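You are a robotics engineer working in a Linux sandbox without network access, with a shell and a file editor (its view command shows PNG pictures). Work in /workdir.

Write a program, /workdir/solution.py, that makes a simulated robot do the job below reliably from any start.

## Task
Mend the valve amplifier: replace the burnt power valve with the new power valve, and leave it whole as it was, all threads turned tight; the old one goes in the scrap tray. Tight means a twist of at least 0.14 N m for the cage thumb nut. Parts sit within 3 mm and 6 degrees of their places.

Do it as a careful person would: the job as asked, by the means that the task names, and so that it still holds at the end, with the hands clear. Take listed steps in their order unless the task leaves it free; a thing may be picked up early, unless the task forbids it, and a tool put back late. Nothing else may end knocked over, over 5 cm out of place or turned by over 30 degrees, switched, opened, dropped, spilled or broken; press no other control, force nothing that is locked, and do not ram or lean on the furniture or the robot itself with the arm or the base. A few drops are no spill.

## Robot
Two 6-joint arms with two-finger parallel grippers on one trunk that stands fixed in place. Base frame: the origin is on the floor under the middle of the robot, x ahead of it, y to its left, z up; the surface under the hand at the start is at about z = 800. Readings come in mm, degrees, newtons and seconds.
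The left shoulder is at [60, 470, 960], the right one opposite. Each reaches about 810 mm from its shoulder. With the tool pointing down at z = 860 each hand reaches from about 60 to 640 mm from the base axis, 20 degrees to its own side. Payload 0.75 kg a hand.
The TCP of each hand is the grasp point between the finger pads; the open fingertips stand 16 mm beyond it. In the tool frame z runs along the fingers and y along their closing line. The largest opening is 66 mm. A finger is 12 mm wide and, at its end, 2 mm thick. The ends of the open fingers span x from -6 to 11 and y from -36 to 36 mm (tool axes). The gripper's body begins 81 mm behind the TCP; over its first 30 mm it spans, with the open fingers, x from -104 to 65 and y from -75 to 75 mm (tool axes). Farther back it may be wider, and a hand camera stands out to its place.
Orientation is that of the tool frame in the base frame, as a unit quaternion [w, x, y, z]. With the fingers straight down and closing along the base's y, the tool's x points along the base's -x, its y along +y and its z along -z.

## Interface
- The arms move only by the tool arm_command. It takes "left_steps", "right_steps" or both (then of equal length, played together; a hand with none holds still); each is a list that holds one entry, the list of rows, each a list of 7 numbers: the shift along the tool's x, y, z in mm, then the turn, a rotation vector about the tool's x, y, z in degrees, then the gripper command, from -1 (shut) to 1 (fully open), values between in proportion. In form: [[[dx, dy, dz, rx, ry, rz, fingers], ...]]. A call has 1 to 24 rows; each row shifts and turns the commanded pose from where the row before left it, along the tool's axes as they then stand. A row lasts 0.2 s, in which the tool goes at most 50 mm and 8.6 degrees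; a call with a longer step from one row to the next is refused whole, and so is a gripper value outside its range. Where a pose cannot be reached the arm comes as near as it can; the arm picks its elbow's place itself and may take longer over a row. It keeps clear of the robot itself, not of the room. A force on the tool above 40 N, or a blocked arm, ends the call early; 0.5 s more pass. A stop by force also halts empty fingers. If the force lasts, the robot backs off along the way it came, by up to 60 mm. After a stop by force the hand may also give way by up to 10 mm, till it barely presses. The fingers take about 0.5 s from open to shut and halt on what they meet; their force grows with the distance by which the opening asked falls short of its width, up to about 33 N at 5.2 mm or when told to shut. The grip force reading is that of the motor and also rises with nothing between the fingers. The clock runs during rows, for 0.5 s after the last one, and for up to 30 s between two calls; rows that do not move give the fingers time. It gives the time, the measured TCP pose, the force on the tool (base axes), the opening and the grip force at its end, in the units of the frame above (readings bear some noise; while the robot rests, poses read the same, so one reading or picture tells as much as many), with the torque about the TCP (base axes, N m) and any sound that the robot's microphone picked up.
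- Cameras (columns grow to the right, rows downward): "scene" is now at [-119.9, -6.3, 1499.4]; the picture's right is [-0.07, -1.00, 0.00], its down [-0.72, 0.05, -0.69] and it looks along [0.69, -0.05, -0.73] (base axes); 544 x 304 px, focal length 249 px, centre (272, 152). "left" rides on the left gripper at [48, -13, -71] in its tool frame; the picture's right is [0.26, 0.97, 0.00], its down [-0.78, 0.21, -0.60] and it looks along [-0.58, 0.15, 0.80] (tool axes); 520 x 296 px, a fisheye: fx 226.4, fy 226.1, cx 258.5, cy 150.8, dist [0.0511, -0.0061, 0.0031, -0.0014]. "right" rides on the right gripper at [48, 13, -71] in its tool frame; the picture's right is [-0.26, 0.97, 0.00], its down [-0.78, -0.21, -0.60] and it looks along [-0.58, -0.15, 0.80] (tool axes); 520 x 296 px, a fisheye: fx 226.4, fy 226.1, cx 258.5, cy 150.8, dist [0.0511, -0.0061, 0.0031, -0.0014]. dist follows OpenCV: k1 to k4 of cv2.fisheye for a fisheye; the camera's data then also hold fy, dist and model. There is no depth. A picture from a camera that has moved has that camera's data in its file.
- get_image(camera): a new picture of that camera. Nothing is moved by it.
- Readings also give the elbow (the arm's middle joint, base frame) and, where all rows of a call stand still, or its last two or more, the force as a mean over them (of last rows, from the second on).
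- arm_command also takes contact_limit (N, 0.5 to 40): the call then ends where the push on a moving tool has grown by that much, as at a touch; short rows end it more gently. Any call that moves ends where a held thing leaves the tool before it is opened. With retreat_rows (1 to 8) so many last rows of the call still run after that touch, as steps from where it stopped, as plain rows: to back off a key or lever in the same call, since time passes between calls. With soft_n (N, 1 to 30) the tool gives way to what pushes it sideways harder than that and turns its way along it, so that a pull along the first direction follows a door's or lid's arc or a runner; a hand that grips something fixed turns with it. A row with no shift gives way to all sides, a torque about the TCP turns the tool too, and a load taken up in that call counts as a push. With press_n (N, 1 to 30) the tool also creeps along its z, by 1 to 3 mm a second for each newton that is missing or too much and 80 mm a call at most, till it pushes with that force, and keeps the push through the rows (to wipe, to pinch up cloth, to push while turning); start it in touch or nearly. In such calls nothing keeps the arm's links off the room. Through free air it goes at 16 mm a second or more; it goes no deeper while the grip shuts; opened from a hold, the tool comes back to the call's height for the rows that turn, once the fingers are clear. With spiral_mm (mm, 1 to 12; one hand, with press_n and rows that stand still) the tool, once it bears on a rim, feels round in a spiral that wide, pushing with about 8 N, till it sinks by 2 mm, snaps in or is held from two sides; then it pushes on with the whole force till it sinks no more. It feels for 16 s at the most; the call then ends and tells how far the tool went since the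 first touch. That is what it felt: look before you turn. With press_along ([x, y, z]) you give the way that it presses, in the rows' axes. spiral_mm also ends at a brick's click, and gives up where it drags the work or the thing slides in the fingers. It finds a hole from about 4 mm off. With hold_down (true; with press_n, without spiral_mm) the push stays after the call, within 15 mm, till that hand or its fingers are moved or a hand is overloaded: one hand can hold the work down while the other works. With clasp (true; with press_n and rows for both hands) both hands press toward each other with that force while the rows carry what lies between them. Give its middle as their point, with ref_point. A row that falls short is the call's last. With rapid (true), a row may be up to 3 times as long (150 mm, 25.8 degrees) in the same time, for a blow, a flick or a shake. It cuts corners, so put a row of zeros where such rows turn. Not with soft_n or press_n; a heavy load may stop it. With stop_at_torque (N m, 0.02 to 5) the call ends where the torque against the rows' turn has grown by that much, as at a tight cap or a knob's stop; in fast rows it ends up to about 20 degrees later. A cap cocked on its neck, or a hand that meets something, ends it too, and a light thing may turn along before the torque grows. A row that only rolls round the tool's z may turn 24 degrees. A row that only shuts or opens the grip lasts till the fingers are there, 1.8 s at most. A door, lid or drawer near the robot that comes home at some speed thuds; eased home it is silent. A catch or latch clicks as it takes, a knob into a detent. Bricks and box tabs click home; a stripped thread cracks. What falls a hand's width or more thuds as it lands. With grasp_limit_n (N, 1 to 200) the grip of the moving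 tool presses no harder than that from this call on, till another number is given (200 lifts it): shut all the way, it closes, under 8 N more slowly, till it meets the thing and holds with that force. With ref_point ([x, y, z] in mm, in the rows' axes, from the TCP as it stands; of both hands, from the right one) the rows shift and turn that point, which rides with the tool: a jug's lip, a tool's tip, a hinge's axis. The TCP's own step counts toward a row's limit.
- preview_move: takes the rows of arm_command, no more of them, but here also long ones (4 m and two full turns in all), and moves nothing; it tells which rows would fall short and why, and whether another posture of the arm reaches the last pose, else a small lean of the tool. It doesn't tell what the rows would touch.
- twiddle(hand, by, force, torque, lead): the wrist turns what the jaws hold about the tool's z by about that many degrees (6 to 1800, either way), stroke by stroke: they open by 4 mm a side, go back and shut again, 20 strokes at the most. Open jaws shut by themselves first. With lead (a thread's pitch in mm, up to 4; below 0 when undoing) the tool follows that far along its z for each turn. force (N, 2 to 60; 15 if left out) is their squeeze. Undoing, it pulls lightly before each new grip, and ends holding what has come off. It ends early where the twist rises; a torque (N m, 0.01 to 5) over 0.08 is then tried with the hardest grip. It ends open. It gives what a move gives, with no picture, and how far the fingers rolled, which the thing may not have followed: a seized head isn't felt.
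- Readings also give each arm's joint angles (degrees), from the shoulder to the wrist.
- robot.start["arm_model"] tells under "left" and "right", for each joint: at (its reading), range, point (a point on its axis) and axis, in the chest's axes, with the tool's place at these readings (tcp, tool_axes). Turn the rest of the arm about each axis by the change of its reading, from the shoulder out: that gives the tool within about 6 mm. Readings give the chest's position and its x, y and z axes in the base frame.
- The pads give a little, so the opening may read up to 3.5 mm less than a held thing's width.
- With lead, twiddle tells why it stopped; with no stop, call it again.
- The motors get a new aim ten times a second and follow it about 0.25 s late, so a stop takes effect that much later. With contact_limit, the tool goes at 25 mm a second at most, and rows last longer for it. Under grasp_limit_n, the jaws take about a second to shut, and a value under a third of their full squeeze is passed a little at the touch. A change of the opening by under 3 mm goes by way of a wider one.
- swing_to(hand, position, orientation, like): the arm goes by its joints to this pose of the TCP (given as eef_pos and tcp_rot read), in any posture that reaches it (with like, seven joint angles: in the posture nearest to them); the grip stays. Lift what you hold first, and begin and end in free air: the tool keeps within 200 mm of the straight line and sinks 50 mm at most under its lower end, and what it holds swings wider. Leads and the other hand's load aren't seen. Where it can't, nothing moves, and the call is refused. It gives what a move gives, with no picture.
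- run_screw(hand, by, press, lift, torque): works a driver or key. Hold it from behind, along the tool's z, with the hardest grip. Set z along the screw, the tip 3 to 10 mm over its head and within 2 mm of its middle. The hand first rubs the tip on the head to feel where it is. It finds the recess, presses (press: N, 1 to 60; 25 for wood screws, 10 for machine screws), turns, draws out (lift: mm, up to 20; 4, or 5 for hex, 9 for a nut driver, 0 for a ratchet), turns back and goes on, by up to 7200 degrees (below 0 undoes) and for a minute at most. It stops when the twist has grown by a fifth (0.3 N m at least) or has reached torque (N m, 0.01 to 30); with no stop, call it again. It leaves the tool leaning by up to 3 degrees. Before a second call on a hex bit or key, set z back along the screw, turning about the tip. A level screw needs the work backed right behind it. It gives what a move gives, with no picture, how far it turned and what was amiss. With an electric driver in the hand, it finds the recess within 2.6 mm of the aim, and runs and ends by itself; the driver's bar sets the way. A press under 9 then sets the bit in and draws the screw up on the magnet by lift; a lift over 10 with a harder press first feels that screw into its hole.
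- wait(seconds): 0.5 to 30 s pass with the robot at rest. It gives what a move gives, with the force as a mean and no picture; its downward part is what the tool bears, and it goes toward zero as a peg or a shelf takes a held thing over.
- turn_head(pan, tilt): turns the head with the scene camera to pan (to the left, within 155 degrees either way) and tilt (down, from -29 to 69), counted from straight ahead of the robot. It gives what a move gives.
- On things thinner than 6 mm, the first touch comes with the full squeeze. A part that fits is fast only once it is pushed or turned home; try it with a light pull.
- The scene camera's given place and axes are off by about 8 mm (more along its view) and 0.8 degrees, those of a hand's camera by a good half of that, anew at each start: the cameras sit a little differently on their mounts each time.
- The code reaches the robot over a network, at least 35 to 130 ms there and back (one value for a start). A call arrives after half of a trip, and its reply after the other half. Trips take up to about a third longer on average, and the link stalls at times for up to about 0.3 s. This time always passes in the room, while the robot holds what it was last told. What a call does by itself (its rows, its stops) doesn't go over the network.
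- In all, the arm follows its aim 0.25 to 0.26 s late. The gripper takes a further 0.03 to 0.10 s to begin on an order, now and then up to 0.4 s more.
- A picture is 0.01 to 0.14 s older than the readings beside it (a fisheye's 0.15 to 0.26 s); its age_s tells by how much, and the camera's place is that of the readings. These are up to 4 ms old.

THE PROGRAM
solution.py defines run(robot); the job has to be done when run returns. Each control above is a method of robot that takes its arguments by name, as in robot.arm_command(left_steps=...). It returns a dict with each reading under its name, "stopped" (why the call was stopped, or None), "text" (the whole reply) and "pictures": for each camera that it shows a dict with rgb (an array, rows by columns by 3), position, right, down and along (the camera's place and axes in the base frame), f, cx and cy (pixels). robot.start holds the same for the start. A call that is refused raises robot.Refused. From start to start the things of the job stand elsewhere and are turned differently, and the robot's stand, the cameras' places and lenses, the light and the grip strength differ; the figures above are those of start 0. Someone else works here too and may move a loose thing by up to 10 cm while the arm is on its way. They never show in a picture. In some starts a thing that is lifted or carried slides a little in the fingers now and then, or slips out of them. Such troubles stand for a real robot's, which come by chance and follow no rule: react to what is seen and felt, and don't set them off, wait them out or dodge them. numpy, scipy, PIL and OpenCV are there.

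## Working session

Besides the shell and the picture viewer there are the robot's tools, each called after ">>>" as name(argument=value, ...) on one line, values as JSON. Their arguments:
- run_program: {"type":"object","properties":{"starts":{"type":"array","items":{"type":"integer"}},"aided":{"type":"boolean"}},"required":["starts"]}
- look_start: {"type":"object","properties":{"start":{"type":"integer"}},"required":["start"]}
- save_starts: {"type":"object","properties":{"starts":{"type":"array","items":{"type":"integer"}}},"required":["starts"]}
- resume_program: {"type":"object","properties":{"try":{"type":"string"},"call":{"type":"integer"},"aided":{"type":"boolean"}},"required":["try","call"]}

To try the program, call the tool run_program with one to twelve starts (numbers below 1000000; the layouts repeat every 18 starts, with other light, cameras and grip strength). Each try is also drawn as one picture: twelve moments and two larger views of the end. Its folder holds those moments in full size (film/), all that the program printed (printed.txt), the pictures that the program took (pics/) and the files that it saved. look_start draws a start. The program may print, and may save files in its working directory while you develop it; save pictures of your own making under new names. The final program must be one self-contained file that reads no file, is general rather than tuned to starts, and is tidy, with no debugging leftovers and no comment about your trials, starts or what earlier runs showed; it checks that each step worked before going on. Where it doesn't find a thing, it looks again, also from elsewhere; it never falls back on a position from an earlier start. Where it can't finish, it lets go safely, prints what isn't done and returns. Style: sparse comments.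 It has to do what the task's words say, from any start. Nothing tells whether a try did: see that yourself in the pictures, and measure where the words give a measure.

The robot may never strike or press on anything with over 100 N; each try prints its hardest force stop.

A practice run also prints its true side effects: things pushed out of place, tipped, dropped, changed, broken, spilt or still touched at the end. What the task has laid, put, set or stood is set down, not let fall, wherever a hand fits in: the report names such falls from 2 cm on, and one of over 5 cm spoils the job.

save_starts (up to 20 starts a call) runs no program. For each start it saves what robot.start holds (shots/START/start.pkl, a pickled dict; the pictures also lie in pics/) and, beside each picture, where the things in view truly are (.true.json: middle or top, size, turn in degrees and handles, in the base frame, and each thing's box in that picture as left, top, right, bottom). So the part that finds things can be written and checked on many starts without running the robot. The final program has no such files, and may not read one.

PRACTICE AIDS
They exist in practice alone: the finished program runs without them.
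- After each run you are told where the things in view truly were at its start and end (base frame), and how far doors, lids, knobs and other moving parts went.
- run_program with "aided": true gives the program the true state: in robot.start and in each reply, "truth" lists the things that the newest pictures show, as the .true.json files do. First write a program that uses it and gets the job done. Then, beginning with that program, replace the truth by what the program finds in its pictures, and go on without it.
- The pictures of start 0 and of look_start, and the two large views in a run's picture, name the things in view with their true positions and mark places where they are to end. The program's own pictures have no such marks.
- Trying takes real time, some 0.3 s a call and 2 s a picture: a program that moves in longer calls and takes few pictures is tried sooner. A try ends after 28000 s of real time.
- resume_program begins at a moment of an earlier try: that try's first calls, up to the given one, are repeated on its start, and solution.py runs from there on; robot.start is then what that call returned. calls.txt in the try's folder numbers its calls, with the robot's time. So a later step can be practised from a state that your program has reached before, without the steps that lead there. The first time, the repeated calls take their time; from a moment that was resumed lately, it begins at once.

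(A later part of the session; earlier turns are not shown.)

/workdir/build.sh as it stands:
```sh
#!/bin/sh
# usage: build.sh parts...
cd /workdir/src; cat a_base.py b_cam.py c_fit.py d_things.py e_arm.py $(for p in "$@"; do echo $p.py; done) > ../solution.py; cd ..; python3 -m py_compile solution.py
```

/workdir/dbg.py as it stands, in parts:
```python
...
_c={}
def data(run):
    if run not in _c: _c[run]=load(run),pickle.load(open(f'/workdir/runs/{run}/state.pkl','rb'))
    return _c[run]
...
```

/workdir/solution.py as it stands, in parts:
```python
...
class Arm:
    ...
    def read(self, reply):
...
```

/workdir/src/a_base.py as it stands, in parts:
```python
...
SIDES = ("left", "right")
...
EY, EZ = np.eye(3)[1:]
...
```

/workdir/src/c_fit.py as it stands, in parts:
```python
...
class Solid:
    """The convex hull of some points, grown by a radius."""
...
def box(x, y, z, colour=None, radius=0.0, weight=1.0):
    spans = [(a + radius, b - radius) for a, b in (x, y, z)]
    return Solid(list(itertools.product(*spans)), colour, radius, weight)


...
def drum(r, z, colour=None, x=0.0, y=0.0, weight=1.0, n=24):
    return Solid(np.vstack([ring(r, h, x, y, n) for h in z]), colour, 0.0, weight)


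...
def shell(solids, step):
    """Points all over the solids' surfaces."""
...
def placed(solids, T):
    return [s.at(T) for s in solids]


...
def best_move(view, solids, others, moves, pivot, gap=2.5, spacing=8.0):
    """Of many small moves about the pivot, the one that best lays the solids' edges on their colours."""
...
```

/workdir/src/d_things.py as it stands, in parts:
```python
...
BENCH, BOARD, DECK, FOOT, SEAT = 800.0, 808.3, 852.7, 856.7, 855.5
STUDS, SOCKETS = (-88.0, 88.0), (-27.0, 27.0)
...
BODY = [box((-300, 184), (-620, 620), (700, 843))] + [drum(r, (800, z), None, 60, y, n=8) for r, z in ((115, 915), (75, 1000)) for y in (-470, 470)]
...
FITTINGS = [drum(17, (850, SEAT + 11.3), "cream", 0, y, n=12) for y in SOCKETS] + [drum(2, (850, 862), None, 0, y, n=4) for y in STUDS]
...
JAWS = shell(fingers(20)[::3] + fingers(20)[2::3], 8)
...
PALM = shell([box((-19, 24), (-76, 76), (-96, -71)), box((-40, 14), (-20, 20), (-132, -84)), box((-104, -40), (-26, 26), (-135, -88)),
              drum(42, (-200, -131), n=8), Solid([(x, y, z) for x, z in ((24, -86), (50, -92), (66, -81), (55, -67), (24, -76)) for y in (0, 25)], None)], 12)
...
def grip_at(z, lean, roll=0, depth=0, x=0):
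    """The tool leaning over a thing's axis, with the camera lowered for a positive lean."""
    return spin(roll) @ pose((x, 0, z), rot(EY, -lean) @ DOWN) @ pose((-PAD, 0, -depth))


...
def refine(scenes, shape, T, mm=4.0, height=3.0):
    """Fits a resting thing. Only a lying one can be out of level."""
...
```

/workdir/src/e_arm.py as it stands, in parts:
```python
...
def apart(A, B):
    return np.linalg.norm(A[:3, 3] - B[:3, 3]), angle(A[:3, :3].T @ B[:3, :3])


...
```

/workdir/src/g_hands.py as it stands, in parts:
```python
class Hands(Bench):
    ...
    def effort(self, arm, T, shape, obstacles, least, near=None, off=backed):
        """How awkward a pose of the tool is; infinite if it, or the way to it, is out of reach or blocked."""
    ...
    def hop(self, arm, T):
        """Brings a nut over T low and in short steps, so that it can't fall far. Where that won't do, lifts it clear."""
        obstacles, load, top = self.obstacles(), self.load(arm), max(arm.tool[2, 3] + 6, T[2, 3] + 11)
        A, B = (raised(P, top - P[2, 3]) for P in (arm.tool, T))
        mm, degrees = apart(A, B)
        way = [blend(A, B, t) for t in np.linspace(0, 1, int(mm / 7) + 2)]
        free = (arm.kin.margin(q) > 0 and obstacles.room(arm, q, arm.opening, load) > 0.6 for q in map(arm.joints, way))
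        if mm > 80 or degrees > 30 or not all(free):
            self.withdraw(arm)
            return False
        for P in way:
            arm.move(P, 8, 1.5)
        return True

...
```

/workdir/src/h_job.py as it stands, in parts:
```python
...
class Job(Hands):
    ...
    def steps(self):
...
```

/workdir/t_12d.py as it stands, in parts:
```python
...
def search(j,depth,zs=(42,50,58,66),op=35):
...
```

```bash
cd /workdir; rm -f resume.json; grep -v ' look ' runs/054*/notes.txt | sed 's/  */ /g' | cut -c1-190 | head -48
```

```text
== [427] t=0 step 10 screw a thumb nut on tight
 [434] confirm(thumb nut) -> True T=T[ 34.76 -92.78 866.89]/[ -0. 180. 0.]
 [434] find(thumb nut) -> None T=T[ 34.76 -92.78 866.89]/[ -0. 180. 0.]
 [434] plan(thumb nut amplifier) -> None T=T[ 34.76 -92.78 866.89]/[ -0. 180. 0.]
 [434] plan(thumb nut amplifier) -> (right T[-10.86 0. -3.11]/[ 0. 30. 0.] T[ 34.76 -92.78 866.89]/[-127.3 -127.3 -0. ] 1.00) T=T[ 34.76 -92.78 866.89]/[ -0. 180. 0.]
 [438] check(thumb nut ) -> None T=T[ 34.54 -92.67 866.89]/[-127.3 -127.3 0. ] fit 29 0.94 slid 0.97 [0.16 0. ] m 0.84
 [443] check(thumb nut 1.50) -> None T=T[ 34.75 -92.72 866.88]/[-127.2 -127.3 0. ] fit 37 1.0 slid 0.97 [0.18 0. ] m 0.86
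 [446] close(thumb nut right) -> None held=T[-10.74 0.03 -3.4 ]/[ 0.1 30.2 -0.1] F [0.5 0.3 0.5] o 20.4
 [449] check_held(thumb nut) -> held=T[-10.69 0.01 -3.4 ]/[ 0.1 30.2 -0.1] F [ 0.7 2.3 -2.6] o 20.4 fit 32 0.94 slid 0.97 [0.36 0.25]
 [450] hop(right) -> False
 [453] check_held(thumb nut) -> held=T[-10.67 0.04 -3.4 ]/[ 0.1 30.2 -0.1] F [-0.1 1.1 0.2] o 20.4 fit 33 0.97 slid 0.97 [0.38 2.29]
 [455] check_held(thumb nut) -> held=T[-10.69 0.06 -3.39]/[ 0.1 30.2 -0.1] F [-1. -5.5 0.5] o 20.4 fit 29 0.85 slid 0.91 [0.14 1.67]
 [460] lower(thumb nut 4) -> 0.18 held=T[-10.69 0.06 -3.39]/[ 0.1 30.2 -0.1] F [-1.4 -6.3 3.8] o 20.4
 [461] put(thumb nut amplifier) -> right T=T[-38.63 -85.19 863.2 ]/[ 23.1 87.8 -23.1]
 [463] check !! Trouble('the thumb nut is not where it was') m 0.55 [np.float64(0.03), np.float64(0.78)]
 [465] recover() -> None
== [465] t=1035 step 10 screw a thumb nut on tight
 [474] confirm(thumb nut) -> True T=T[-34.89 -79.38 864.89]/[ 21.8 84.2 -24.1]
 [474] find(thumb nut) -> None T=T[-34.89 -79.38 864.89]/[ 21.8 84.2 -24.1]
 [474] plan(thumb nut amplifier) -> None T=T[-34.89 -79.38 864.89]/[ 21.8 84.2 -24.1]
 [474] plan(thumb nut amplifier) -> (right T[-2.64 0. 20.28]/[ 0. 150. 0.] T[-34.89 -79.38 864.89]/[ 32.4 80.1 -12. ] 1.00) T=T[-34.89 -79.38 864.89]/[ 21.8 84.2 -24.1]
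 [479] check(thumb nut ) -> None T=T[-33.92 -79.72 864.89]/[26.8 82. -5.7] fit 22 0.69 slid 0.88 [1.37 6.43] m 0.54
 [485] check(thumb nut 1.50) -> None T=T[-34.06 -79.29 864.83]/[27.5 81.9 -6.3] fit 34 0.87 slid 0.9 [0.61 2.59] m 0.55
 [489] close(thumb nut right) -> None held=T[-2.08 -0. 20.03]/[ -0. 150. 0.1] F [-0.1 0.2 -0.3] o 21.0
 [491] check_held(thumb nut) -> held=T[-3.79 -0.05 20.46]/[ -0. 148.8 0.1] F [ 2.5 1.9 -1.5] o 21.0 fit 21 0.58 slid 0.8 [1.36 1.23]
 [492] hop(right) -> False
 [495] check_held(thumb nut) -> held=T[-3.83 -0.06 20.42]/[ -0. 148.8 0.1] F [-1.7 -0.7 -1.4] o 21.0 fit 12 0.35 slid 0.32 [0.19 0.14]
 [500] check_held(thumb nut) -> held=T[-3.85 -0.07 20.4 ]/[ -0. 148.8 0.1] F [-2.3 -2.3 -1.1] o 21.0 fit 17 0.5 slid 0.44 [0.15 0.33]
 [506] lower(thumb nut 4) -> -0.30 held=T[-3.85 -0.07 20.4 ]/[ -0. 148.8 0.1] F [0.4 0.1 6.4] o 21.0
 [507] put(thumb nut amplifier) -> right T=T[ 35.39 -89.19 852.7 ]/[ 0. 0. 60.4]
 [509] check(thumb nut ) -> None T=T[ 37.03 -87.15 852.71]/[ 0. -0. 60.4] fit 20 0.61 slid 0.61 [0.1 0. ] m 0.44
 [511] recover() -> None
== [511] t=1128 step 10 screw a thumb nut on tight
 [511] plan(thumb nut amplifier) -> (right T[ 0. 0. 21.6]/[ 0. 180. 0.] T[ 37.03 -87.15 852.71]/[ 0. -0. 105.4] 1.00) T=T[ 37.03 -87.15 852.71]/[ 0. -0. 60.4]
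 [513] check(thumb nut ) -> None T=T[ 36.65 -87.02 852.72]/[ -0. -0. 105.4] fit 24 0.86 slid 0.89 [0.28 0. ] m 0.78
 [517] check(thumb nut 1.50) -> None T=T[ 37.05 -85.48 852.72]/[ 0. 0. 105.5] fit 20 0.53 slid 0.68 [1.28 0. ] m 0.78
 [521] close(thumb nut right) -> None held=T[ 0.28 -0. 22.24]/[ -0.5 -180. 0.3] F [3. 3.2 3. ] o 20.4
 [523] check_held(thumb nut) -> held=T[ 1.48 -0.09 21.82]/[ 0.5 179.2 -0.3] F [-2.9 -4.5 -2.7] o 20.4 fit 10 0.29 slid 0.86 [1.54 0.78]
 [526] STOPPED stopped in row 1 (right hand): the held thing left the tool; the commanded pose is now the measured one
 [526] hop !! Trouble('the right hand was stopped: stopped in row 1 (right hand): the held thing left the tool; the commanded pose is now the measured one')
 [526] put !! Trouble('the right hand was stopped: stopped in row 1 (right hand): the held thing left the tool; the commanded pose is now the measured one')
 [529] recover() -> None
== [529] t=1155 step 10 screw a thumb nut on tight
 [536] confirm(thumb nut) -> True T=T[ 44.31 -85.24 852.7 ]/[ 0. -0. 0.]
 [536] find(thumb nut) -> None T=T[ 44.31 -85.24 852.7 ]/[ 0. -0. 0.]
 [536] plan(thumb nut amplifier) -> (right T[ 0. 0. 21.6]/[ 0. 180. 0.] T[ 44.31 -85.24 852.7 ]/[ 0. -0. 105.] 1.00) T=T[ 44.31 -85.24 852.7 ]/[ 0. -0. 0.]
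 [539] check(thumb nut ) -> None T=T[ 44.27 -85.11 852.69]/[ -0. -0. 105.] fit 27 0.93 slid 0.93 [0.08 0. ] m 0.82
 [545] check(thumb nut 1.50) -> None T=T[ 44.18 -85.09 852.7 ]/[ -0. 0. 105.] fit 36 0.95 slid 0.92 [0.06 0. ] m 0.81
```

```bash
cd /workdir; ./build.sh f_bench g_hands h_job; awk 'length>132{print FILENAME":"FNR": "length": "$0}' src/[a-h]_*.py; wc -l solution.py; python3 -m pyflakes solution.py 2>&1 | head; python3 - <<'E'
import ast,re,collections
s=open('/workdir/solution.py').read(); t=ast.parse(s)
names=[n.name for n in ast.walk(t) if isinstance(n,(ast.FunctionDef,ast.ClassDef))]+[x.id for n in t.body if isinstance(n,ast.Assign) for g in n.targets for x in ast.walk(g) if isinstance(x,ast.Name)]
names+=[n.attr for n in ast.walk(t) if isinstance(n,ast.Attribute) and isinstance(n.ctx,ast.Store)]
print([n for n in set(names) if len(re.findall(r'\b%s\b'%n,s))<2])
E
```

```text
src/c_fit.py:121: 135:     return cv2.remap(image, flat, None, cv2.INTER_LINEAR, borderMode=cv2.BORDER_REPLICATE).reshape(pixels.shape[:-1] + image.shape[2:])
src/d_things.py:22: 148: BODY = [box((-300, 184), (-620, 620), (700, 843))] + [drum(r, (800, z), None, 60, y, n=8) for r, z in ((115, 915), (75, 1000)) for y in (-470, 470)]
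src/d_things.py:25: 135: FITTINGS = [drum(17, (850, SEAT + 11.3), "cream", 0, y, n=12) for y in SOCKETS] + [drum(2, (850, 862), None, 0, y, n=4) for y in STUDS]
src/d_things.py:42: 134: PALM = shell([box((-19, 24), (-76, 76), (-96, -71)), box((-40, 14), (-20, 20), (-132, -84)), box((-104, -40), (-26, 26), (-135, -88)),
src/d_things.py:43: 158:               drum(42, (-200, -131), n=8), Solid([(x, y, z) for x, z in ((24, -86), (50, -92), (66, -81), (55, -67), (24, -76)) for y in (0, 25)], None)], 12)
src/d_things.py:67: 136:              [(grip_at(84, lean, roll), abs(lean + 8) / 30) for lean in (-30, -15, 0, 15, 30) for roll in (-90, 90)], 51.1, 66, 200, 95,
src/d_things.py:80: 135:               [(grip_at(z, lean, depth=depth), depth / 8) for z in (42, 50, 60) for depth in (15, 18) for lean in range(-140, 141, 5)])
src/f_bench.py:30: 138:         hand = np.vstack([PALM * (1, np.sign(arm.nominal_mount[1, 3]), 1), JAWS + np.outer(np.sign(JAWS[:, 1]), EY) * (opening / 2 - 10)])
src/g_hands.py:42: 148:                 costs = [cost + self.effort(arm, T, shape, obstacles, least) + sum(apart(T, other)[1] < 25 for other in thing.tried) for T in takes]
src/g_hands.py:59: 134:         moved = refine(scenes[-1:], shape, best_move(view, placed(shape.solids, thing.T), others, moves, centre)[0] @ thing.T, 2, 0.4)
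src/h_job.py:67: 135:             places = [(x, y, BOARD) for x in (-45, 50) for y in (-215, 200)] + [(x, y, BENCH) for x in (-45, 50) for y in (-335, -420)]
1577 solution.py
python3.13: No module named pyflakes
['run']
```

```bash
cd /workdir; export OMP_NUM_THREADS=1; python3 - <<'E'
def sub(f,a,b,n=1):
    s=open(f).read(); assert s.count(a)==n,(f,a,s.count(a)); open(f,'w').write(s.replace(a,b))
sub('src/c_fit.py','''    return cv2.remap(image, flat, None, cv2.INTER_LINEAR, borderMode=cv2.BORDER_REPLICATE).reshape(pixels.shape[:-1] + image.shape[2:])
''','''    values = cv2.remap(image, flat, None, cv2.INTER_LINEAR, borderMode=cv2.BORDER_REPLICATE)
    return values.reshape(pixels.shape[:-1] + image.shape[2:])
''')
sub('src/d_things.py','''BODY = [box((-300, 184), (-620, 620), (700, 843))] + [drum(r,''','''BODY = [box((-300, 184), (-620, 620), (700, 843))]
BODY += [drum(r,''')
sub('src/d_things.py','''for y in SOCKETS] + [drum(2,''','''for y in SOCKETS]
FITTINGS += [drum(2,''')
sub('src/d_things.py','''PALM = shell([box((-19, 24), (-76, 76), (-96, -71)), box((-40, 14), (-20, 20), (-132, -84)), box((-104, -40), (-26, 26), (-135, -88)),
              drum(42, (-200, -131), n=8), Solid(''','''PALM = shell([box((-19, 24), (-76, 76), (-96, -71)), box((-40, 14), (-20, 20), (-132, -84)),
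              box((-104, -40), (-26, 26), (-135, -88)), drum(42, (-200, -131), n=8),
              Solid(''')
sub('src/d_things.py','''for roll in (-90, 90)], 51.1, 66, 200, 95,
''','''for roll in (-90, 90)],
             51.1, 66, 200, 95,
''')
sub('src/d_things.py','''              [(grip_at(z, lean, depth=depth), depth / 8) for z in (42, 50, 60) for depth in (15, 18) for lean in range(-140, 141, 5)])
''','''              [(grip_at(z, lean, depth=depth), depth / 8)
               for z in (42, 50, 60) for depth in (15, 18) for lean in range(-140, 141, 5)])
''')
sub('src/f_bench.py','''        hand = np.vstack([PALM * (1, np.sign(arm.nominal_mount[1, 3]), 1), JAWS + np.outer(np.sign(JAWS[:, 1]), EY) * (opening / 2 - 10)])
''','''        jaws = JAWS + np.outer(np.sign(JAWS[:, 1]), EY) * (opening / 2 - 10)
        hand = np.vstack([PALM * (1, np.sign(arm.nominal_mount[1, 3]), 1), jaws])
''')
sub('src/g_hands.py','''                costs = [cost + self.effort(arm, T, shape, obstacles, least) + sum(apart(T, other)[1] < 25 for other in thing.tried) for T in takes]
''','''                failures = [sum(apart(T, other)[1] < 25 for other in thing.tried) for T in takes]
                costs = [cost + self.effort(arm, T, shape, obstacles, least) + count for T, count in zip(takes, failures)]
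''')
sub('src/g_hands.py','''        moved = refine(scenes[-1:], shape, best_move(view, placed(shape.solids, thing.T), others, moves, centre)[0] @ thing.T, 2, 0.4)
''','''        start = best_move(view, placed(shape.solids, thing.T), others, moves, centre)[0] @ thing.T
        moved = refine(scenes[-1:], shape, start, 2, 0.4)
''')
sub('src/h_job.py','''            places = [(x, y, BOARD) for x in (-45, 50) for y in (-215, 200)] + [(x, y, BENCH) for x in (-45, 50) for y in (-335, -420)]
''','''            places = [(x, y, BOARD) for x in (-45, 50) for y in (-215, 200)]
            places += [(x, y, BENCH) for x in (-45, 50) for y in (-335, -420)]
''')
sub('src/g_hands.py','''        """Brings a nut over T low and in short steps, so that it can't fall far. Where that won't do, lifts it clear."""''','''        """Carries a nut the short way to just over T, in small steps. Where that way isn't free, only lifts it clear."""''')
E
./build.sh f_bench g_hands h_job x_log; ls resume.json; mkdir -p old/src_055; cp src/[a-h]_*.py old/src_055/
```

```text
ls: cannot access 'resume.json': No such file or directory
```

>>> run_program(starts=[1236,1255,1274,1293,1312,1331,1350,1369,1388,1407,1426,1445])

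```text
start 1236: the program ran to its end; ended at 1863 s after 814 calls; force stops 0; side effects: none; picture: runs/055_start1236/film.png
truly, at the start (base frame, mm): valve cage middle [455.0, 180.0, 900.0], turned -90.0 degrees; power valve middle [455.0, 207.0, 895.0], turned -90.0 degrees; power valve middle [674.0, -59.0, 815.0], turned -9.0 degrees; cage thumb nut middle [455.0, 268.0, 864.0], turned -90.0 degrees; cage thumb nut middle [455.0, 92.0, 864.0], turned -90.0 degrees; burnt power valve middle [455.0, 153.0, 895.0], turned -90.0 degrees; scrap tray top [427.0, -31.0, 813.0], turned 47.0 degrees; scrap tray middle [427.0, -31.0, 821.0], turned 47.0 degrees; valve amplifier middle [475.0, 180.0, 854.0], turned -90.0 degrees; amplifier service board middle [460.0, 180.0, 812.0], turned -90.0 degrees; pickup bobbin middle [625.0, 190.0, 807.0], turned -87.0 degrees; pick punch lever middle [653.0, -150.0, 880.0], turned to -0.0 degrees (shut 0.0, open 10.0); cell tester middle [650.0, 330.0, 814.0], turned -90.0 degrees; plastic card middle [640.0, -40.0, 801.0], turned -89.0 degrees; guitar bridge middle [630.0, 75.0, 806.0], turned -90.0 degrees; pickup bobbin middle [675.0, 190.0, 807.0], turned -88.0 degrees
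truly, at the end (base frame, mm): valve cage middle [455.0, 180.0, 900.0], turned -90.0 degrees; power valve middle [455.0, 207.0, 895.0], turned -90.0 degrees; power valve middle [454.0, 153.0, 895.0], turned -19.0 degrees; cage thumb nut middle [455.0, 268.0, 864.0], turned -103.0 degrees; cage thumb nut middle [454.0, 92.0, 864.0], turned 130.0 degrees; burnt power valve middle [427.0, -25.0, 827.0], turned 122.0 degrees; scrap tray top [427.0, -31.0, 813.0], turned 47.0 degrees; valve amplifier middle [475.0, 179.0, 854.0], turned -90.0 degrees
truly, parts that move: pick punch lever turns from 0 (shut) to 10 (open) degrees: -0 at the start, -0 to -0 on the way, -0 at the end; cell tester test button slides from 0 (shut) to 3 (open) mm: -0 at the start, -0 to -0 on the way, -0 at the end; top spares drawers spares drawer slides from 0 (shut) to 328 (open) mm: 0 at the start, 0 to 0 on the way, 0 at the end; ultrasonic cleaner start button slides from 0 (shut) to 3 (open) mm: -0 at the start, -0 to -0 on the way, -0 at the end
Trying again, as the new valve needs another grip.

start 1255: the program ran to its end; ended at 1540 s after 673 calls; force stops 0; side effects: none; picture: runs/055_start1255/film.png
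truly, at the start (base frame, mm): valve cage middle [355.0, 80.0, 900.0], turned -90.0 degrees; power valve middle [355.0, 107.0, 895.0], turned -90.0 degrees; power valve middle [482.0, 9.0, 839.0], turned 127.0 degrees; cage thumb nut middle [355.0, 168.0, 864.0], turned -90.0 degrees; cage thumb nut middle [355.0, -8.0, 864.0], turned -90.0 degrees; burnt power valve middle [355.0, 53.0, 895.0], turned -90.0 degrees; scrap tray top [320.0, -120.0, 813.0], turned -90.0 degrees; scrap tray middle [320.0, -120.0, 821.0], turned -90.0 degrees; valve amplifier middle [375.0, 80.0, 854.0], turned -90.0 degrees; amplifier service board middle [360.0, 80.0, 812.0], turned -90.0 degrees; cell tester middle [550.0, 230.0, 814.0], turned -90.0 degrees; jack plug middle [518.0, 350.0, 807.0], turned -90.0 degrees; pickup bobbin middle [525.0, 90.0, 807.0], turned -87.0 degrees; jack plug middle [518.0, 390.0, 807.0], turned -90.0 degrees; guitar bridge middle [530.0, -25.0, 806.0], turned -90.0 degrees; pickup bobbin middle [575.0, 90.0, 807.0], turned -88.0 degrees
truly, at the end (base frame, mm): valve cage middle [352.0, 80.0, 900.0], turned -89.0 degrees; power valve middle [353.0, 107.0, 895.0], turned -89.0 degrees; power valve middle [354.0, 53.0, 895.0], turned 158.0 degrees; cage thumb nut middle [352.0, 168.0, 864.0], turned -13.0 degrees; cage thumb nut middle [355.0, -8.0, 864.0], turned -52.0 degrees; burnt power valve middle [318.0, -119.0, 827.0], turned -179.0 degrees; scrap tray top [320.0, -120.0, 813.0], turned -90.0 degrees; amplifier leaflet middle [346.0, 594.0, 933.0], turned -89.0 degrees; scrap tray middle [320.0, -120.0, 821.0], turned -90.0 degrees; pick punch lever middle [553.0, -250.0, 880.0], turned to -0.0 degrees (shut 0.0, open 10.0); valve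 amplifier middle [373.0, 80.0, 854.0], turned -89.0 degrees; jack plug middle [518.0, 350.0, 807.0], turned -90.0 degrees
truly, parts that move: pick punch lever turns from 0 (shut) to 10 (open) degrees: -0 at the start, -0 to -0 on the way, -0 at the end; cell tester test button slides from 0 (shut) to 3 (open) mm: -0 at the start, -0 to -0 on the way, -0 at the end

start 1274: the program ran to its end; ended at 1476 s after 633 calls; force stops 0; side effects: none; picture: runs/055_start1274/film.png
truly, at the start (base frame, mm): valve cage middle [355.0, 30.0, 900.0], turned -90.0 degrees; power valve middle [355.0, 57.0, 895.0], turned -90.0 degrees; power valve middle [271.0, -18.0, 824.0], turned 16.0 degrees; cage thumb nut middle [355.0, 118.0, 864.0], turned -90.0 degrees; cage thumb nut middle [355.0, -58.0, 864.0], turned -90.0 degrees; burnt power valve middle [355.0, 3.0, 895.0], turned -90.0 degrees; scrap tray top [320.0, -170.0, 813.0], turned -90.0 degrees; scrap tray middle [320.0, -170.0, 821.0], turned -90.0 degrees; valve amplifier middle [375.0, 30.0, 854.0], turned -90.0 degrees; amplifier service board middle [360.0, 30.0, 812.0], turned -90.0 degrees; guitar bridge middle [530.0, -75.0, 806.0], turned -90.0 degrees; cell tester middle [550.0, 180.0, 814.0], turned -90.0 degrees; plastic card middle [540.0, -190.0, 801.0], turned -89.0 degrees; pick punch lever middle [553.0, -300.0, 880.0], turned to -0.0 degrees (shut 0.0, open 10.0); pickup bobbin middle [525.0, 40.0, 807.0], turned -87.0 degrees; brass slide middle [600.0, -75.0, 825.0], turned -90.0 degrees
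truly, at the end (base frame, mm): valve cage middle [354.0, 30.0, 900.0], turned -90.0 degrees; power valve middle [354.0, 57.0, 895.0], turned -90.0 degrees; power valve middle [354.0, 3.0, 895.0], turned 56.0 degrees; cage thumb nut middle [354.0, 118.0, 864.0], turned 11.0 degrees; cage thumb nut middle [354.0, -58.0, 864.0], turned -59.0 degrees; burnt power valve middle [322.0, -169.0, 828.0], turned -180.0 degrees; scrap tray top [320.0, -170.0, 813.0], turned -90.0 degrees; amplifier leaflet middle [360.0, 566.0, 933.0], turned -88.0 degrees; scrap tray middle [320.0, -170.0, 821.0], turned -90.0 degrees; pick punch lever middle [553.0, -300.0, 880.0], turned to -0.0 degrees (shut 0.0, open 10.0); jack plug middle [518.0, 340.0, 807.0], turned -90.0 degrees; jack plug middle [518.0, 435.0, 807.0], turned -90.0 degrees
truly, parts that move: pick punch lever turns from 0 (shut) to 10 (open) degrees: -0 at the start, -0 to -0 on the way, -0 at the end; cell tester test button slides from 0 (shut) to 3 (open) mm: -0 at the start, -0 to -0 on the way, -0 at the end
Trying again, as the new valve has moved.

start 1293: the program ran to its end; ended at 1632 s after 731 calls; force stops 0; side effects: none; picture: runs/055_start1293/film.png
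truly, at the start (base frame, mm): valve cage middle [405.0, 30.0, 900.0], turned -90.0 degrees; power valve middle [405.0, 57.0, 895.0], turned -90.0 degrees; power valve middle [318.0, 157.0, 823.0], turned -91.0 degrees; cage thumb nut middle [405.0, 118.0, 864.0], turned -90.0 degrees; cage thumb nut middle [405.0, -58.0, 864.0], turned -90.0 degrees; burnt power valve middle [405.0, 3.0, 895.0], turned -90.0 degrees; scrap tray top [370.0, -170.0, 813.0], turned -90.0 degrees; scrap tray middle [370.0, -170.0, 821.0], turned -90.0 degrees; valve amplifier middle [425.0, 30.0, 854.0], turned -90.0 degrees; amplifier service board middle [410.0, 30.0, 812.0], turned -90.0 degrees; guitar bridge middle [580.0, -75.0, 806.0], turned -90.0 degrees; plastic card middle [590.0, -190.0, 801.0], turned -89.0 degrees; pick punch lever middle [603.0, -300.0, 880.0], turned to -0.0 degrees (shut 0.0, open 10.0); pickup bobbin middle [575.0, 40.0, 807.0], turned -87.0 degrees; brass slide middle [650.0, -75.0, 825.0], turned -90.0 degrees; plastic card middle [655.0, -190.0, 801.0], turned -91.0 degrees
truly, at the end (base frame, mm): valve cage middle [403.0, 30.0, 900.0], turned -92.0 degrees; power valve middle [403.0, 56.0, 895.0], turned -92.0 degrees; power valve middle [402.0, 2.0, 895.0], turned 99.0 degrees; cage thumb nut middle [405.0, 117.0, 864.0], turned -48.0 degrees; cage thumb nut middle [400.0, -59.0, 864.0], turned -48.0 degrees; burnt power valve middle [375.0, -171.0, 827.0], turned 177.0 degrees; scrap tray top [370.0, -170.0, 813.0], turned -90.0 degrees; amplifier leaflet middle [406.0, 540.0, 933.0], turned -88.0 degrees; scrap tray middle [370.0, -170.0, 821.0], turned -90.0 degrees
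truly, parts that move: pick punch lever turns from 0 (shut) to 10 (open) degrees: -0 at the start, -0 to -0 on the way, -0 at the end; cell tester test button slides from 0 (shut) to 3 (open) mm: -0 at the start, -0 to -0 on the way, -0 at the end; top spares drawers spares drawer slides from 0 (shut) to 328 (open) mm: 0 at the start, 0 to 0 on the way, 0 at the end

start 1312: the program ran to its end; ended at 1424 s after 618 calls; force stops 0; side effects: none; picture: runs/055_start1312/film.png
truly, at the start (base frame, mm): valve cage middle [355.0, 30.0, 900.0], turned -90.0 degrees; power valve middle [355.0, 57.0, 895.0], turned -90.0 degrees; power valve middle [505.0, -159.0, 839.0], turned 62.0 degrees; cage thumb nut middle [355.0, 118.0, 864.0], turned -90.0 degrees; cage thumb nut middle [355.0, -58.0, 864.0], turned -90.0 degrees; burnt power valve middle [355.0, 3.0, 895.0], turned -90.0 degrees; scrap tray top [320.0, -170.0, 813.0], turned -90.0 degrees; scrap tray middle [320.0, -170.0, 821.0], turned -90.0 degrees; valve amplifier middle [375.0, 30.0, 854.0], turned -90.0 degrees; pick punch lever middle [553.0, -300.0, 880.0], turned to -0.0 degrees (shut 0.0, open 10.0); amplifier service board middle [360.0, 30.0, 812.0], turned -90.0 degrees; plastic card middle [540.0, -190.0, 801.0], turned -89.0 degrees; guitar bridge middle [530.0, -75.0, 806.0], turned -90.0 degrees; cell tester middle [550.0, 180.0, 814.0], turned -90.0 degrees; pickup bobbin middle [525.0, 40.0, 807.0], turned -87.0 degrees; plastic card middle [605.0, -190.0, 801.0], turned -91.0 degrees
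truly, at the end (base frame, mm): valve cage middle [354.0, 31.0, 900.0], turned -90.0 degrees; power valve middle [353.0, 57.0, 895.0], turned -90.0 degrees; power valve middle [353.0, 3.0, 895.0], turned 85.0 degrees; cage thumb nut middle [354.0, 118.0, 864.0], turned -47.0 degrees; cage thumb nut middle [353.0, -58.0, 864.0], turned -25.0 degrees; burnt power valve middle [326.0, -167.0, 828.0], turned -180.0 degrees; scrap tray top [320.0, -170.0, 813.0], turned -90.0 degrees; amplifier leaflet middle [364.0, 549.0, 933.0], turned -90.0 degrees; scrap tray middle [320.0, -170.0, 821.0], turned -90.0 degrees; pick punch lever middle [553.0, -300.0, 880.0], turned to -0.0 degrees (shut 0.0, open 10.0)
truly, parts that move: pick punch lever turns from 0 (shut) to 10 (open) degrees: -0 at the start, -0 to -0 on the way, -0 at the end; cell tester test button slides from 0 (shut) to 3 (open) mm: -0 at the start, -0 to -0 on the way, -0 at the end; top spares drawers spares drawer slides from 0 (shut) to 328 (open) mm: 0 at the start, 0 to 0 on the way, 0 at the end

start 1331: the program ran to its end; ended at 1535 s after 669 calls; force stops 0; side effects: none; picture: runs/055_start1331/film.png
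truly, at the start (base frame, mm): valve cage middle [355.0, -20.0, 900.0], turned -90.0 degrees; power valve middle [355.0, 7.0, 895.0], turned -90.0 degrees; power valve middle [460.0, -193.0, 824.0], turned -19.0 degrees; cage thumb nut middle [355.0, 68.0, 864.0], turned -90.0 degrees; cage thumb nut middle [355.0, -108.0, 864.0], turned -90.0 degrees; burnt power valve middle [355.0, -47.0, 895.0], turned -90.0 degrees; scrap tray top [321.0, -205.0, 813.0], turned 97.0 degrees; valve amplifier middle [375.0, -20.0, 854.0], turned -90.0 degrees; scrap tray middle [321.0, -205.0, 821.0], turned 97.0 degrees; amplifier service board middle [360.0, -20.0, 812.0], turned -90.0 degrees; cell tester middle [550.0, 130.0, 814.0], turned -90.0 degrees; pickup bobbin middle [525.0, -10.0, 807.0], turned -87.0 degrees; jack plug middle [518.0, 250.0, 807.0], turned -90.0 degrees; pickup bobbin middle [575.0, -10.0, 807.0], turned -88.0 degrees; guitar bridge middle [530.0, -125.0, 806.0], turned -90.0 degrees; jack plug middle [518.0, 290.0, 807.0], turned -90.0 degrees
truly, at the end (base frame, mm): valve cage middle [354.0, -21.0, 900.0], turned -90.0 degrees; power valve middle [354.0, 7.0, 895.0], turned -90.0 degrees; power valve middle [354.0, -47.0, 895.0], turned 127.0 degrees; cage thumb nut middle [353.0, 68.0, 864.0], turned 137.0 degrees; cage thumb nut middle [354.0, -108.0, 864.0], turned -62.0 degrees; burnt power valve middle [327.0, -204.0, 827.0], turned -174.0 degrees; scrap tray top [321.0, -205.0, 813.0], turned 97.0 degrees; amplifier leaflet middle [355.0, 493.0, 933.0], turned -90.0 degrees; scrap tray middle [321.0, -205.0, 821.0], turned 97.0 degrees; pick punch lever middle [553.0, -350.0, 880.0], turned to -0.0 degrees (shut 0.0, open 10.0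); jack plug middle [518.0, 385.0, 807.0], turned -90.0 degrees; jack plug middle [518.0, 425.0, 807.0], turned -90.0 degrees
truly, parts that move: pick punch lever turns from 0 (shut) to 10 (open) degrees: -0 at the start, -0 to -0 on the way, -0 at the end; cell tester test button slides from 0 (shut) to 3 (open) mm: -0 at the start, -0 to -0 on the way, -0 at the end
Trying again, as the new valve has moved.
Trying again, as the cage is not where it was.

start 1350: the program ran to its end; ended at 1500 s after 638 calls; force stops 0; side effects: none; picture: runs/055_start1350/film.png
truly, at the start (base frame, mm): valve cage middle [355.0, 80.0, 900.0], turned -90.0 degrees; power valve middle [355.0, 107.0, 895.0], turned -90.0 degrees; power valve middle [490.0, -143.0, 839.0], turned 159.0 degrees; cage thumb nut middle [355.0, 168.0, 864.0], turned -90.0 degrees; cage thumb nut middle [355.0, -8.0, 864.0], turned -90.0 degrees; burnt power valve middle [355.0, 53.0, 895.0], turned -90.0 degrees; scrap tray top [352.0, -142.0, 813.0], turned 121.0 degrees; scrap tray middle [352.0, -142.0, 821.0], turned 121.0 degrees; valve amplifier middle [375.0, 80.0, 854.0], turned -90.0 degrees; pick punch lever middle [553.0, -250.0, 880.0], turned to -0.0 degrees (shut 0.0, open 10.0); amplifier service board middle [360.0, 80.0, 812.0], turned -90.0 degrees; plastic card middle [540.0, -140.0, 801.0], turned -89.0 degrees; guitar bridge middle [530.0, -25.0, 806.0], turned -90.0 degrees; brass slide middle [600.0, -25.0, 825.0], turned -90.0 degrees; pickup bobbin middle [525.0, 90.0, 807.0], turned -87.0 degrees; plastic card middle [605.0, -140.0, 801.0], turned -91.0 degrees
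truly, at the end (base frame, mm): valve cage middle [353.0, 80.0, 900.0], turned -90.0 degrees; power valve middle [354.0, 106.0, 895.0], turned -90.0 degrees; power valve middle [353.0, 52.0, 895.0], turned -179.0 degrees; cage thumb nut middle [354.0, 167.0, 864.0], turned -53.0 degrees; cage thumb nut middle [353.0, -9.0, 864.0], turned -134.0 degrees; burnt power valve middle [356.0, -141.0, 827.0], turned -151.0 degrees; scrap tray top [352.0, -142.0, 813.0], turned 120.0 degrees; amplifier leaflet middle [360.0, 581.0, 933.0], turned -92.0 degrees; scrap tray middle [352.0, -142.0, 821.0], turned 120.0 degrees; pick punch lever middle [553.0, -250.0, 880.0], turned to -0.0 degrees (shut 0.0, open 10.0); valve amplifier middle [373.0, 79.0, 854.0], turned -90.0 degrees; jack plug middle [518.0, 390.0, 807.0], turned -90.0 degrees; jack plug middle [518.0, 350.0, 807.0], turned -90.0 degrees
truly, parts that move: pick punch lever turns from 0 (shut) to 10 (open) degrees: -0 at the start, -0 to -0 on the way, -0 at the end; cell tester test button slides from 0 (shut) to 3 (open) mm: -0 at the start, -0 to -0 on the way, -0 at the end

start 1369: the program ran to its end; ended at 1511 s after 651 calls; force stops 0; side effects: none; picture: runs/055_start1369/film.png
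truly, at the start (base frame, mm): valve cage middle [405.0, 180.0, 900.0], turned -90.0 degrees; power valve middle [405.0, 207.0, 895.0], turned -90.0 degrees; power valve middle [326.0, 260.0, 824.0], turned -135.0 degrees; cage thumb nut middle [405.0, 268.0, 864.0], turned -90.0 degrees; cage thumb nut middle [405.0, 92.0, 864.0], turned -90.0 degrees; burnt power valve middle [405.0, 153.0, 895.0], turned -90.0 degrees; scrap tray top [370.0, -20.0, 813.0], turned -90.0 degrees; scrap tray middle [370.0, -20.0, 821.0], turned -90.0 degrees; valve amplifier middle [425.0, 180.0, 854.0], turned -90.0 degrees; amplifier service board middle [410.0, 180.0, 812.0], turned -90.0 degrees; amplifier leaflet middle [414.0, 687.0, 933.0], turned -92.0 degrees; jack plug middle [568.0, 450.0, 807.0], turned -90.0 degrees; guitar bridge middle [580.0, 75.0, 806.0], turned -90.0 degrees; pick punch lever middle [603.0, -150.0, 880.0], turned to -0.0 degrees (shut 0.0, open 10.0); jack plug middle [568.0, 490.0, 807.0], turned -90.0 degrees; plastic card middle [590.0, -40.0, 801.0], turned -89.0 degrees
truly, at the end (base frame, mm): valve cage middle [404.0, 180.0, 900.0], turned -90.0 degrees; power valve middle [404.0, 207.0, 895.0], turned -90.0 degrees; power valve middle [404.0, 153.0, 895.0], turned 124.0 degrees; cage thumb nut middle [404.0, 268.0, 864.0], turned -8.0 degrees; cage thumb nut middle [404.0, 92.0, 864.0], turned -72.0 degrees; burnt power valve middle [374.0, -21.0, 827.0], turned 3.0 degrees; scrap tray top [370.0, -20.0, 813.0], turned -90.0 degrees; valve amplifier middle [424.0, 180.0, 854.0], turned -90.0 degrees; amplifier service board middle [410.0, 180.0, 812.0], turned -90.0 degrees; amplifier leaflet middle [414.0, 687.0, 933.0], turned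 -92.0 degrees
truly, parts that move: pick punch lever turns from 0 (shut) to 10 (open) degrees: -0 at the start, -0 to -0 on the way, -0 at the end; cell tester test button slides from 0 (shut) to 3 (open) mm: -0 at the start, -0 to -0 on the way, -0 at the end
Trying again, as the new valve has moved.
Trying again, as the new valve has moved.
Trying again, as the new valve has moved.

start 1388: the program ran to its end; ended at 1477 s after 642 calls; force stops 0; side effects: none; picture: runs/055_start1388/film.png
truly, at the start (base frame, mm): valve cage middle [355.0, 30.0, 900.0], turned -90.0 degrees; power valve middle [355.0, 57.0, 895.0], turned -90.0 degrees; power valve middle [411.0, -200.0, 823.0], turned 170.0 degrees; cage thumb nut middle [355.0, 118.0, 864.0], turned -90.0 degrees; cage thumb nut middle [355.0, -58.0, 864.0], turned -90.0 degrees; burnt power valve middle [355.0, 3.0, 895.0], turned -90.0 degrees; scrap tray top [320.0, -170.0, 813.0], turned -90.0 degrees; scrap tray middle [320.0, -170.0, 821.0], turned -90.0 degrees; pick punch lever middle [553.0, -300.0, 880.0], turned to -0.0 degrees (shut 0.0, open 10.0); valve amplifier middle [375.0, 30.0, 854.0], turned -90.0 degrees; amplifier service board middle [360.0, 30.0, 812.0], turned -90.0 degrees; plastic card middle [540.0, -190.0, 801.0], turned -89.0 degrees; guitar bridge middle [530.0, -75.0, 806.0], turned -90.0 degrees; pick punch middle [585.0, -300.0, 837.0], turned -90.0 degrees; plastic card middle [605.0, -190.0, 801.0], turned -91.0 degrees; brass slide middle [600.0, -75.0, 825.0], turned -90.0 degrees
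truly, at the end (base frame, mm): valve cage middle [354.0, 31.0, 900.0], turned -90.0 degrees; power valve middle [354.0, 57.0, 895.0], turned -90.0 degrees; power valve middle [354.0, 3.0, 895.0], turned -11.0 degrees; cage thumb nut middle [354.0, 118.0, 864.0], turned -30.0 degrees; cage thumb nut middle [354.0, -58.0, 864.0], turned 46.0 degrees; burnt power valve middle [321.0, -169.0, 827.0], turned -179.0 degrees; scrap tray top [320.0, -170.0, 813.0], turned -90.0 degrees; amplifier leaflet middle [366.0, 559.0, 933.0], turned -91.0 degrees; scrap tray middle [320.0, -170.0, 821.0], turned -90.0 degrees; pick punch lever middle [553.0, -300.0, 880.0], turned to -0.0 degrees (shut 0.0, open 10.0)
truly, parts that move: pick punch lever turns from 0 (shut) to 10 (open) degrees: -0 at the start, -0 to -0 on the way, -0 at the end; cell tester test button slides from 0 (shut) to 3 (open) mm: -0 at the start, -0 to -0 on the way, -0 at the end

start 1407: the program ran to its end; ended at 1543 s after 675 calls; force stops 0; side effects: none; picture: runs/055_start1407/film.png
truly, at the start (base frame, mm): valve cage middle [405.0, 130.0, 900.0], turned -90.0 degrees; power valve middle [405.0, 157.0, 895.0], turned -90.0 degrees; power valve middle [325.0, 38.0, 824.0], turned -171.0 degrees; cage thumb nut middle [405.0, 218.0, 864.0], turned -90.0 degrees; cage thumb nut middle [405.0, 42.0, 864.0], turned -90.0 degrees; burnt power valve middle [405.0, 103.0, 895.0], turned -90.0 degrees; scrap tray top [370.0, -70.0, 813.0], turned -90.0 degrees; scrap tray middle [370.0, -70.0, 821.0], turned -90.0 degrees; valve amplifier middle [425.0, 130.0, 854.0], turned -90.0 degrees; amplifier service board middle [410.0, 130.0, 812.0], turned -90.0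 degrees; pick punch lever middle [603.0, -200.0, 880.0], turned to -0.0 degrees (shut 0.0, open 10.0); guitar bridge middle [580.0, 25.0, 806.0], turned -90.0 degrees; plastic card middle [590.0, -90.0, 801.0], turned -89.0 degrees; pickup bobbin middle [575.0, 140.0, 807.0], turned -87.0 degrees; brass slide middle [650.0, 25.0, 825.0], turned -90.0 degrees
truly, at the end (base frame, mm): valve cage middle [402.0, 130.0, 900.0], turned -90.0 degrees; power valve middle [403.0, 157.0, 895.0], turned -90.0 degrees; power valve middle [402.0, 103.0, 895.0], turned 121.0 degrees; cage thumb nut middle [403.0, 218.0, 864.0], turned -63.0 degrees; cage thumb nut middle [402.0, 42.0, 864.0], turned -16.0 degrees; burnt power valve middle [368.0, -68.0, 827.0], turned -177.0 degrees; scrap tray top [371.0, -70.0, 813.0], turned -90.0 degrees; amplifier leaflet middle [416.0, 642.0, 933.0], turned -92.0 degrees; valve amplifier middle [422.0, 130.0, 854.0], turned -90.0 degrees; amplifier service board middle [411.0, 130.0, 812.0], turned -90.0 degrees
truly, parts that move: pick punch lever turns from 0 (shut) to 10 (open) degrees: -0 at the start, -0 to -0 on the way, -0 at the end; cell tester test button slides from 0 (shut) to 3 (open) mm: -0 at the start, -0 to -0 on the way, -0 at the end

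start 1426: the program ran to its end; ended at 1604 s after 742 calls; force stops 0; side effects: none; picture: runs/055_start1426/film.png
truly, at the start (base frame, mm): valve cage middle [355.0, 80.0, 900.0], turned -90.0 degrees; power valve middle [355.0, 107.0, 895.0], turned -90.0 degrees; power valve middle [330.0, 229.0, 824.0], turned 81.0 degrees; cage thumb nut middle [355.0, 168.0, 864.0], turned -90.0 degrees; cage thumb nut middle [355.0, -8.0, 864.0], turned -90.0 degrees; burnt power valve middle [355.0, 53.0, 895.0], turned -90.0 degrees; scrap tray top [381.0, -160.0, 813.0], turned 7.0 degrees; valve amplifier middle [375.0, 80.0, 854.0], turned -90.0 degrees; scrap tray middle [381.0, -160.0, 821.0], turned 7.0 degrees; amplifier service board middle [360.0, 80.0, 812.0], turned -90.0 degrees; pickup bobbin middle [525.0, 90.0, 807.0], turned -87.0 degrees; cell tester middle [550.0, 230.0, 814.0], turned -90.0 degrees; guitar bridge middle [530.0, -25.0, 806.0], turned -90.0 degrees; pick punch lever middle [553.0, -250.0, 880.0], turned to -0.0 degrees (shut 0.0, open 10.0); plastic card middle [540.0, -140.0, 801.0], turned -89.0 degrees; jack plug middle [518.0, 350.0, 807.0], turned -90.0 degrees
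truly, at the end (base frame, mm): valve cage middle [353.0, 80.0, 900.0], turned -90.0 degrees; power valve middle [352.0, 107.0, 895.0], turned -90.0 degrees; power valve middle [352.0, 53.0, 895.0], turned 78.0 degrees; cage thumb nut middle [352.0, 168.0, 864.0], turned -41.0 degrees; cage thumb nut middle [352.0, -8.0, 864.0], turned -53.0 degrees; burnt power valve middle [381.0, -154.0, 827.0], turned 97.0 degrees; scrap tray top [381.0, -160.0, 813.0], turned 6.0 degrees; amplifier leaflet middle [356.0, 602.0, 933.0], turned -89.0 degrees; scrap tray middle [381.0, -160.0, 821.0], turned 6.0 degrees; pick punch lever middle [553.0, -250.0, 880.0], turned to -0.0 degrees (shut 0.0, open 10.0); valve amplifier middle [372.0, 80.0, 854.0], turned -90.0 degrees; jack plug middle [518.0, 390.0, 807.0], turned -90.0 degrees; jack plug middle [518.0, 350.0, 807.0], turned -90.0 degrees
truly, parts that move: pick punch lever turns from 0 (shut) to 10 (open) degrees: -0 at the start, -0 to -0 on the way, -0 at the end; cell tester test button slides from 0 (shut) to 3 (open) mm: -0 at the start, -0 to -0 on the way, -0 at the end; ukulele g string slides from 0 (shut) to 2 (open) mm: -0 at the start, -0 to -0 on the way, -0 at the end

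start 1445: the program ran to its end; ended at 1572 s after 700 calls; force stops 0; side effects: none; picture: runs/055_start1445/film.png
truly, at the start (base frame, mm): valve cage middle [405.0, -20.0, 900.0], turned -90.0 degrees; power valve middle [405.0, 7.0, 895.0], turned -90.0 degrees; power valve middle [316.0, 11.0, 824.0], turned -171.0 degrees; cage thumb nut middle [405.0, 68.0, 864.0], turned -90.0 degrees; cage thumb nut middle [405.0, -108.0, 864.0], turned -90.0 degrees; burnt power valve middle [405.0, -47.0, 895.0], turned -90.0 degrees; scrap tray top [370.0, -220.0, 813.0], turned -90.0 degrees; scrap tray middle [370.0, -220.0, 821.0], turned -90.0 degrees; valve amplifier middle [425.0, -20.0, 854.0], turned -90.0 degrees; amplifier service board middle [410.0, -20.0, 812.0], turned -90.0 degrees; pick punch lever middle [603.0, -350.0, 880.0], turned to -0.0 degrees (shut 0.0, open 10.0); pickup bobbin middle [575.0, -10.0, 807.0], turned -87.0 degrees; cell tester middle [600.0, 130.0, 814.0], turned -90.0 degrees; guitar bridge middle [580.0, -125.0, 806.0], turned -90.0 degrees; plastic card middle [590.0, -240.0, 801.0], turned -89.0 degrees; jack plug middle [568.0, 250.0, 807.0], turned -90.0 degrees
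truly, at the end (base frame, mm): valve cage middle [402.0, -21.0, 900.0], turned -91.0 degrees; power valve middle [402.0, 7.0, 895.0], turned -91.0 degrees; power valve middle [402.0, -47.0, 895.0], turned 102.0 degrees; cage thumb nut middle [403.0, 68.0, 864.0], turned -35.0 degrees; cage thumb nut middle [401.0, -108.0, 864.0], turned -62.0 degrees; burnt power valve middle [373.0, -221.0, 828.0], turned 179.0 degrees; scrap tray top [371.0, -220.0, 813.0], turned -90.0 degrees; amplifier leaflet middle [408.0, 503.0, 933.0], turned -86.0 degrees; scrap tray middle [371.0, -220.0, 821.0], turned -90.0 degrees
truly, parts that move: pick punch lever turns from 0 (shut) to 10 (open) degrees: -0 at the start, -0 to -0 on the way, -0 at the end; cell tester test button slides from 0 (shut) to 3 (open) mm: -0 at the start, -0 to -0 on the way, -0 at the end; top spares drawers spares drawer slides from 0 (shut) to 328 (open) mm: 0 at the start, 0 to 0 on the way, 0 at the end
```

```bash
cd /workdir; export OMP_NUM_THREADS=1; cat > t_verify.py <<'E'
from dbg import *
import glob,re,dbg
for d in sorted(glob.glob('runs/%s*'%sys.argv[1])):
    run=d[5:]; L=open(d+'/notes.txt').read().splitlines(); C={e['n']:e for e in data(run)[0]['log'] if e['kind']=='call'}
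    o=[]
    for l in L:
        m=re.search(r'\[(\d+)\] tighten\((\w+)\) -> True',l)
        if m:
            n,s=int(m[1]),m[2]; tz=[C[k]['r'][s+'_torque'][2] for k in range(n-4,n+1)]
            o.append('%s peak %.2f open %.2f'%(s[0],tz[-3],tz[-2]))
    rise=[re.search(r'-> ([-\d.]+)',l)[1] for l in L if re.search(r'centre_on\(thumb nut \w+ 0\)',l)]
    snd=[l.split('SOUND')[1].strip()[:30] for l in L if 'SOUND' in l]
    F=max(np.linalg.norm(e['r'][s+'_wrist_force']) for e in C.values() for s in SIDES if s+'_wrist_force' in e['r'])
    print(run,o,'rise',rise,snd,'Fmax %.0f'%F); dbg._c.clear()
E
python3 t_verify.py 055; ls runs/055_start1236/film | tail -4; python3 - <<'E'
from PIL import Image
import glob
print(Image.open('/workdir/runs/055_start1236/film.png').size)
E
```

```text
055_start1236 ['l peak 0.30 open 0.02', 'l peak 0.31 open 0.01'] rise ['0.44', '0.40'] ['pop', 'snap'] Fmax 15
055_start1255 ['r peak 0.29 open 0.01', 'l peak 0.29 open 0.01'] rise ['0.06', '0.66'] ['pop', 'snap'] Fmax 15
055_start1274 ['r peak 0.32 open -0.02', 'l peak 0.29 open 0.00'] rise ['0.56', '0.34', '0.34'] ['pop', 'snap'] Fmax 18
055_start1293 ['r peak 0.29 open 0.00', 'l peak 0.34 open 0.02'] rise ['0.41', '0.17'] ['pop', 'snap'] Fmax 17
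055_start1312 ['r peak 0.31 open 0.00', 'l peak 0.29 open -0.03'] rise ['0.36', '0.24'] ['pop', 'snap'] Fmax 14
055_start1331 ['r peak 0.29 open -0.03', 'l peak 0.29 open 0.01'] rise ['0.83', '0.16'] ['pop', 'snap'] Fmax 15
055_start1350 ['r peak 0.29 open -0.02', 'l peak 0.27 open 0.02'] rise ['0.63', '0.74', '0.34'] ['pop', 'snap'] Fmax 21
055_start1369 ['l peak 0.35 open -0.02', 'l peak 0.29 open 0.02'] rise ['0.35', '0.50'] ['pop', 'snap'] Fmax 16
055_start1388 ['r peak 0.31 open 0.01', 'l peak 0.33 open 0.05'] rise ['0.45', '0.52'] ['pop', 'snap'] Fmax 15
055_start1407 ['l peak 0.28 open -0.03', 'l peak 0.30 open 0.00'] rise ['0.36', '0.39'] ['pop', 'snap'] Fmax 15
055_start1426 ['r peak 0.26 open 0.01', 'l peak 0.31 open 0.00'] rise ['0.26', '0.71'] ['pop', 'snap'] Fmax 14
055_start1445 ['r peak 0.30 open -0.03', 'l peak 0.36 open 0.02'] rise ['1.06', '0.52'] ['pop', 'snap'] Fmax 14
08_1078s.png
09_1259s.png
10_1554s.png
11_1863s.png
(1280, 1000)
```

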